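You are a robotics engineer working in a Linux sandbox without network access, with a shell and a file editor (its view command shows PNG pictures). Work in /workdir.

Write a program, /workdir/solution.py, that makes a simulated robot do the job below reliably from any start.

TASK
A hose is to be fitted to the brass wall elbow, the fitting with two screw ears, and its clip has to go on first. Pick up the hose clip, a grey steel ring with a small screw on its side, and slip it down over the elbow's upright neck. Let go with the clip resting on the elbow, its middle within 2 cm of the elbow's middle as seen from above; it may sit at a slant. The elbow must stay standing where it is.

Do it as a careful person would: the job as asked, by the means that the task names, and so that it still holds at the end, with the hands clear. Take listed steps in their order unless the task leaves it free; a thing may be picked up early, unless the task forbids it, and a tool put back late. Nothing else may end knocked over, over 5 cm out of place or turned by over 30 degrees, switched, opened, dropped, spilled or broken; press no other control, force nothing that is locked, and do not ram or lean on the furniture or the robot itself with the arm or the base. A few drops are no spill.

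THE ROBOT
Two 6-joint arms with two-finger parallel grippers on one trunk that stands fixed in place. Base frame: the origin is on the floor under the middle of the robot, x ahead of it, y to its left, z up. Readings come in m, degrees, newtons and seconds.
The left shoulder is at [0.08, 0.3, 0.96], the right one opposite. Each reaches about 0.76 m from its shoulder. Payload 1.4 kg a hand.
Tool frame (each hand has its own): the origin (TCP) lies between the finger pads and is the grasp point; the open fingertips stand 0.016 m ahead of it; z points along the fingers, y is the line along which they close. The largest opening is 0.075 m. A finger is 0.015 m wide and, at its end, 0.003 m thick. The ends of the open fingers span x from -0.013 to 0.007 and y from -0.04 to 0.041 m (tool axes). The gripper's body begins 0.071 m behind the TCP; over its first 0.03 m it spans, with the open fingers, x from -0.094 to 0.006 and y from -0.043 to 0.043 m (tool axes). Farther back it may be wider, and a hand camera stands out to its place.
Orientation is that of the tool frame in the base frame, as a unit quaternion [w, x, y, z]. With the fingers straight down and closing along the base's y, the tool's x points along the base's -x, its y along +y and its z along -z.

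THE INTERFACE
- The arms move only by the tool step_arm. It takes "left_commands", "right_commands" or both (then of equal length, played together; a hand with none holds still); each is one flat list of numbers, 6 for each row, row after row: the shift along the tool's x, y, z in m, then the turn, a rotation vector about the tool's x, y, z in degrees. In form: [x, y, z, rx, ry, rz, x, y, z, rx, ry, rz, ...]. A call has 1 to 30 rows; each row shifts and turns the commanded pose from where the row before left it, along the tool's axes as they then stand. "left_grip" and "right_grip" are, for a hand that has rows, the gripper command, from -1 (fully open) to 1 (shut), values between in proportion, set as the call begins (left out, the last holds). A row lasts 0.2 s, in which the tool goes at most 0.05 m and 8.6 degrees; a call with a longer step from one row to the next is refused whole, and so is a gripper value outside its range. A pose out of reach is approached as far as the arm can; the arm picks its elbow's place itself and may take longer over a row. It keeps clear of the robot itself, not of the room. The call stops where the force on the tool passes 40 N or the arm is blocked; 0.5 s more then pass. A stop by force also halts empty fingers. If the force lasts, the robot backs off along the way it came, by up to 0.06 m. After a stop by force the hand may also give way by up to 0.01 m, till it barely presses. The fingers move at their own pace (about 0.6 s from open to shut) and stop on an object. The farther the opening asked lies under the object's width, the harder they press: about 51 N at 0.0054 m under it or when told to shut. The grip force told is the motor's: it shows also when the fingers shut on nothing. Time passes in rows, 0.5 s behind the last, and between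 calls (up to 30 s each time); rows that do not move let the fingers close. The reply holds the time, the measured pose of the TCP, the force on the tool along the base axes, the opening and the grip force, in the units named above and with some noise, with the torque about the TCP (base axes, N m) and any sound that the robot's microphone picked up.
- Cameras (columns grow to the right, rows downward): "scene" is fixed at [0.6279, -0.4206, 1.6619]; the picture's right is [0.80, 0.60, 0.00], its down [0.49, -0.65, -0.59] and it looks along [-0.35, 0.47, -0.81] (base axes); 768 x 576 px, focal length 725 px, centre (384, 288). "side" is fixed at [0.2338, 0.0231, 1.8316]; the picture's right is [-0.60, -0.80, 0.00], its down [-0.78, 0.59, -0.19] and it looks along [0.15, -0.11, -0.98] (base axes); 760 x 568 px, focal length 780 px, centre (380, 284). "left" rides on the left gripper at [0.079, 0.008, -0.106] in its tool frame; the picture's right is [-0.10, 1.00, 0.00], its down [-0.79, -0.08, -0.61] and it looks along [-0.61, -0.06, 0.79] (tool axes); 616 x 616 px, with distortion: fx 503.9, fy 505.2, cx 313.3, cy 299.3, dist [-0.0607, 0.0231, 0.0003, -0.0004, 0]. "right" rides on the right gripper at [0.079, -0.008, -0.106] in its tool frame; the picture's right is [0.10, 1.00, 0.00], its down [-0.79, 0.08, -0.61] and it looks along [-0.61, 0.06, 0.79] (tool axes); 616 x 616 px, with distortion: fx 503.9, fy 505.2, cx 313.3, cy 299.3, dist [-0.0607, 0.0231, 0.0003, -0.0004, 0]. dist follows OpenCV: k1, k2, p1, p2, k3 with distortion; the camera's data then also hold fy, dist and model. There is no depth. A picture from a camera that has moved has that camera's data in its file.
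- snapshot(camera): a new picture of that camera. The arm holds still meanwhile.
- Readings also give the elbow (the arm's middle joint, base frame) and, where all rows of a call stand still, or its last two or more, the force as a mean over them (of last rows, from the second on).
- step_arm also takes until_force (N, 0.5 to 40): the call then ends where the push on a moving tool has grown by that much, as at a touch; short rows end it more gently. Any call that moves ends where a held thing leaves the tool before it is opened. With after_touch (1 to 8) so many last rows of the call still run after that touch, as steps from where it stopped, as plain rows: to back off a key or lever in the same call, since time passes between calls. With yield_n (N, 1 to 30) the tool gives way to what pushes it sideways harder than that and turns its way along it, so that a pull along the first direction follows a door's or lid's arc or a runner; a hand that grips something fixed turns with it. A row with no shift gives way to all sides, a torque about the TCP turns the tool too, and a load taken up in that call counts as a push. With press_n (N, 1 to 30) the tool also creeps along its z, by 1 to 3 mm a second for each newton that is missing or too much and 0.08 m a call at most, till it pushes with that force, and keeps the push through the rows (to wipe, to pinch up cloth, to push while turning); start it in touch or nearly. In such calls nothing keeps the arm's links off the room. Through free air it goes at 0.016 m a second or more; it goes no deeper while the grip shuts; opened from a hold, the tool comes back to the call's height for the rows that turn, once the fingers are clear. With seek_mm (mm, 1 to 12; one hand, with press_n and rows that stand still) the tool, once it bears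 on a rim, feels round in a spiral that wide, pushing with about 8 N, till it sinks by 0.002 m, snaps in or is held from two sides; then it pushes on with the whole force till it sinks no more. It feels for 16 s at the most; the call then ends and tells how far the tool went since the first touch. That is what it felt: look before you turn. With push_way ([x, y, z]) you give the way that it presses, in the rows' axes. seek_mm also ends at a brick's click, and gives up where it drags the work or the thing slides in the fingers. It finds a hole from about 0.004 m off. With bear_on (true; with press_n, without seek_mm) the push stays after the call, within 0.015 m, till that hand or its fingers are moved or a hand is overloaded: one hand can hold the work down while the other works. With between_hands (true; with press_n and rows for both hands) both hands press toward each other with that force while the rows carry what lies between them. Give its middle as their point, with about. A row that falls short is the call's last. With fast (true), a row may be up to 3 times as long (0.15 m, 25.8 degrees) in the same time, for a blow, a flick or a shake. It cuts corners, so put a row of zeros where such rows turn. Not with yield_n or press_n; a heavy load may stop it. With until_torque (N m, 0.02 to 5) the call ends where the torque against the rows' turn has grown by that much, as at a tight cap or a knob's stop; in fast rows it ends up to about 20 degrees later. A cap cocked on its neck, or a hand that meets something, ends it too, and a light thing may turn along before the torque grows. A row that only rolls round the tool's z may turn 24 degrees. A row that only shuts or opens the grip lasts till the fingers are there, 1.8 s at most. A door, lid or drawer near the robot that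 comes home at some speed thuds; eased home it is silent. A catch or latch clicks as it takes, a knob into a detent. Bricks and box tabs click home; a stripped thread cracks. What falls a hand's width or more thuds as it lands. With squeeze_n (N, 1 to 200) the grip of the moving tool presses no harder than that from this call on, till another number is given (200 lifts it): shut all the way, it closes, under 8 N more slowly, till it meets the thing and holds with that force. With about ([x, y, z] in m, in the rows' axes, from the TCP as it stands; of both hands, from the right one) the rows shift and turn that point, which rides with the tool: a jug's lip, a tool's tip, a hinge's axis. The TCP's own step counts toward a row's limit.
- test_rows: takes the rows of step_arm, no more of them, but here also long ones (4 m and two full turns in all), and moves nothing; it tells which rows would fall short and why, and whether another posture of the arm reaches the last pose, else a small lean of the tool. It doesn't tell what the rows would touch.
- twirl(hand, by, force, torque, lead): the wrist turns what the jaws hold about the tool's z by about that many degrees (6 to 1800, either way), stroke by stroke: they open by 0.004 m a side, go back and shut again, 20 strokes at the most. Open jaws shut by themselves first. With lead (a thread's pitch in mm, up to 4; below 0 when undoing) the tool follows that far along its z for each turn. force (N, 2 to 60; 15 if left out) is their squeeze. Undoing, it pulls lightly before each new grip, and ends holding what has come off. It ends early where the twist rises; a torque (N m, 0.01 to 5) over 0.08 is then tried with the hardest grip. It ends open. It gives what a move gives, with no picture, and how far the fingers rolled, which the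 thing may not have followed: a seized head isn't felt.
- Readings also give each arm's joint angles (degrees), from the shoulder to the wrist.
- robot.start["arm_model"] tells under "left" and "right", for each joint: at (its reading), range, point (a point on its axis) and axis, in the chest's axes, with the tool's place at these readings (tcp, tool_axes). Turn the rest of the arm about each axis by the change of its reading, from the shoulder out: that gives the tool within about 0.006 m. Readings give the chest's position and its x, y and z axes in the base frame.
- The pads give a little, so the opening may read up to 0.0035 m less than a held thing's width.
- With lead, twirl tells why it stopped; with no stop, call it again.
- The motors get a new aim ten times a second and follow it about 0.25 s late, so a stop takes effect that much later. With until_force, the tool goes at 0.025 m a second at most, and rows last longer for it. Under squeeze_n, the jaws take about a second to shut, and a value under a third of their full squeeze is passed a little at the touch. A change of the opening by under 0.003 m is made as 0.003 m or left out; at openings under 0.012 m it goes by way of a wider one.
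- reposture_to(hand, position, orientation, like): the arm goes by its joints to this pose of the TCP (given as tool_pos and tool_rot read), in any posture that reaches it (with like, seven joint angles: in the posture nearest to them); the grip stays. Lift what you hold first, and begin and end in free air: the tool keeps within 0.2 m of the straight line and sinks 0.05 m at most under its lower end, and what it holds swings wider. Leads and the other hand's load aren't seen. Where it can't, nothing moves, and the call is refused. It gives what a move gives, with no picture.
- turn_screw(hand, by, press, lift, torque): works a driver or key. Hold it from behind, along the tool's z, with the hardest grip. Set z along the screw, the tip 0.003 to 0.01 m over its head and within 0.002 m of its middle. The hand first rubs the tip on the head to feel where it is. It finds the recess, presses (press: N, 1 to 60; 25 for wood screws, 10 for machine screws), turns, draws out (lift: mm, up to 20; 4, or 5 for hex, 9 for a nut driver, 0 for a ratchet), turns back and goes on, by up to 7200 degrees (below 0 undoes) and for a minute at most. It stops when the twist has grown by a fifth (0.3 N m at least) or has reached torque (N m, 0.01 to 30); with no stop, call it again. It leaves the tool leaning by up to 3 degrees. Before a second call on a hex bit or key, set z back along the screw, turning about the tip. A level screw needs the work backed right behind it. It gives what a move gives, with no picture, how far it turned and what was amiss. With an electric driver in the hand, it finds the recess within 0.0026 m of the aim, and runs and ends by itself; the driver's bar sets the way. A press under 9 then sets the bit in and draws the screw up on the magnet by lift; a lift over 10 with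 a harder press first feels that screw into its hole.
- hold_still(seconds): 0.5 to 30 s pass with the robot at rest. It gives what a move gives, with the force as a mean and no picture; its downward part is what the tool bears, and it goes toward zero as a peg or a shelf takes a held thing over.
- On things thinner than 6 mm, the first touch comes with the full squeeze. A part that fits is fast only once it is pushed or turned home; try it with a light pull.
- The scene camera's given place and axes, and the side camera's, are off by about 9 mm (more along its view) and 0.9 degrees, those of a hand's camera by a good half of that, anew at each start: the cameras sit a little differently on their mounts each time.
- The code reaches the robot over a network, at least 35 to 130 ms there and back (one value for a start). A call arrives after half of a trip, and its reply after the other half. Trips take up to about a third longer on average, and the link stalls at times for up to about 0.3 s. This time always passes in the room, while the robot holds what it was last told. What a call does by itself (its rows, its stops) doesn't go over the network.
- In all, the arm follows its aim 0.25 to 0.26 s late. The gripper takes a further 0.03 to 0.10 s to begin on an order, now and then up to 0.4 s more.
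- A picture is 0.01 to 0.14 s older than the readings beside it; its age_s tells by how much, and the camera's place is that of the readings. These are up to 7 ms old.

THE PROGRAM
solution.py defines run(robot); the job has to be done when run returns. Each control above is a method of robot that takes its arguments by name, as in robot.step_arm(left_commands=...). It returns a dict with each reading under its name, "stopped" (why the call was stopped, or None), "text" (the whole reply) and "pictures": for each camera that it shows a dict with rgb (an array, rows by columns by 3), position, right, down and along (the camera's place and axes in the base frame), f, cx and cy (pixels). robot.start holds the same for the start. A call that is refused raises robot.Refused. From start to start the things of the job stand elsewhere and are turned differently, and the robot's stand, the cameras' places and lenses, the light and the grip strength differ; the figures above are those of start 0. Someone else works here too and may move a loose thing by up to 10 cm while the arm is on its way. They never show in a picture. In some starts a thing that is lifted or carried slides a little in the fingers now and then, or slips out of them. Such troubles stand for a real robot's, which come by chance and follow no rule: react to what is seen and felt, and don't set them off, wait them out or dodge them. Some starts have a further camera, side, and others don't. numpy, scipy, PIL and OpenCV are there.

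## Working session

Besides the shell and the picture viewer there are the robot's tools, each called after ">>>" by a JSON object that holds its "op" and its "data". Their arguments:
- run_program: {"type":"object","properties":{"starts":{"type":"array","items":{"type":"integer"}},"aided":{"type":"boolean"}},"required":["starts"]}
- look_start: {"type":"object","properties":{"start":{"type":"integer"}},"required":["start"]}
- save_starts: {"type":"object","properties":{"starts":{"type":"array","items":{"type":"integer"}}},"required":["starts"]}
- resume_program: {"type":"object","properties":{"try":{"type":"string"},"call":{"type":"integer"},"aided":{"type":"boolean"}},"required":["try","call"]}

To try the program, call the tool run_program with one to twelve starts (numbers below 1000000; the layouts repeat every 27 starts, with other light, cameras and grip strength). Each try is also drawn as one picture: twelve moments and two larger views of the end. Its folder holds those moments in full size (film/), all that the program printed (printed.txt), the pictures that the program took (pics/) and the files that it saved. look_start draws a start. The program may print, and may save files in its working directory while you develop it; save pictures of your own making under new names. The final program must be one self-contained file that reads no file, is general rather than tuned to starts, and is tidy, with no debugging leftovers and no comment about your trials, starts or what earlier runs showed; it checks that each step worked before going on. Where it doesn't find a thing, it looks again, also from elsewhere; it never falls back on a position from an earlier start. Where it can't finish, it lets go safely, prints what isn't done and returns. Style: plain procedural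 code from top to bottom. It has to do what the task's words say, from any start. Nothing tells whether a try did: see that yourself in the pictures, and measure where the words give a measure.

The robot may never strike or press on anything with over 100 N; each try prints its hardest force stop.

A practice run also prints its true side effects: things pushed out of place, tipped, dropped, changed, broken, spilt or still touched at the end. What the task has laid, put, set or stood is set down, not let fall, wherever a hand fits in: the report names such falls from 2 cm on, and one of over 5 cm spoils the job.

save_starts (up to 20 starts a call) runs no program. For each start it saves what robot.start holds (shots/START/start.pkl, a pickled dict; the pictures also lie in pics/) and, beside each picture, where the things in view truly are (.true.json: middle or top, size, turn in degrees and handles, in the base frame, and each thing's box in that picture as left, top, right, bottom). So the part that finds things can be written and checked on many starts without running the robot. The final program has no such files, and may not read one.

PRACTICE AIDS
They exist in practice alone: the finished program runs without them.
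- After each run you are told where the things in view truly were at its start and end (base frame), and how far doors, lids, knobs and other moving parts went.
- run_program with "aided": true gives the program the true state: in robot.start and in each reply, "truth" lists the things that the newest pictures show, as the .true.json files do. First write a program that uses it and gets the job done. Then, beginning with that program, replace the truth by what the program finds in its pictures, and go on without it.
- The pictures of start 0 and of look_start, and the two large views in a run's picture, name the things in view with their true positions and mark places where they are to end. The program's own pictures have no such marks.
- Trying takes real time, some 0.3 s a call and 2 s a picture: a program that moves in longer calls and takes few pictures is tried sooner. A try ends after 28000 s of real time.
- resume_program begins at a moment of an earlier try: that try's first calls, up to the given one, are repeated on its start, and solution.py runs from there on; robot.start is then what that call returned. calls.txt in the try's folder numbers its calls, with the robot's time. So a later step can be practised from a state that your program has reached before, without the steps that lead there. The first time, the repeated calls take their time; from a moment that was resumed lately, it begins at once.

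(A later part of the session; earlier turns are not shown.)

View /workdir/runs/037_start1007/film.png

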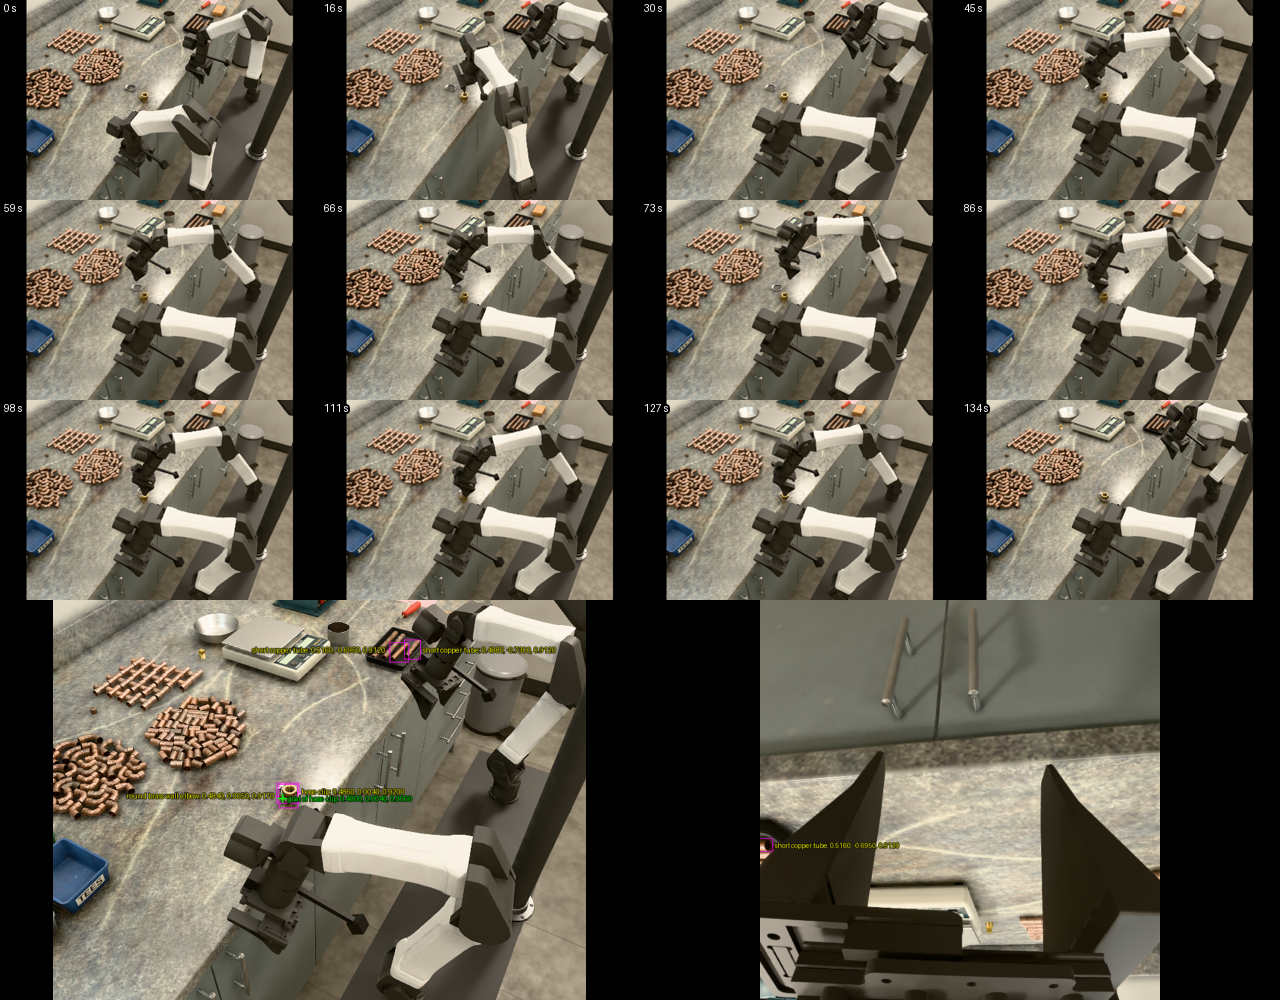

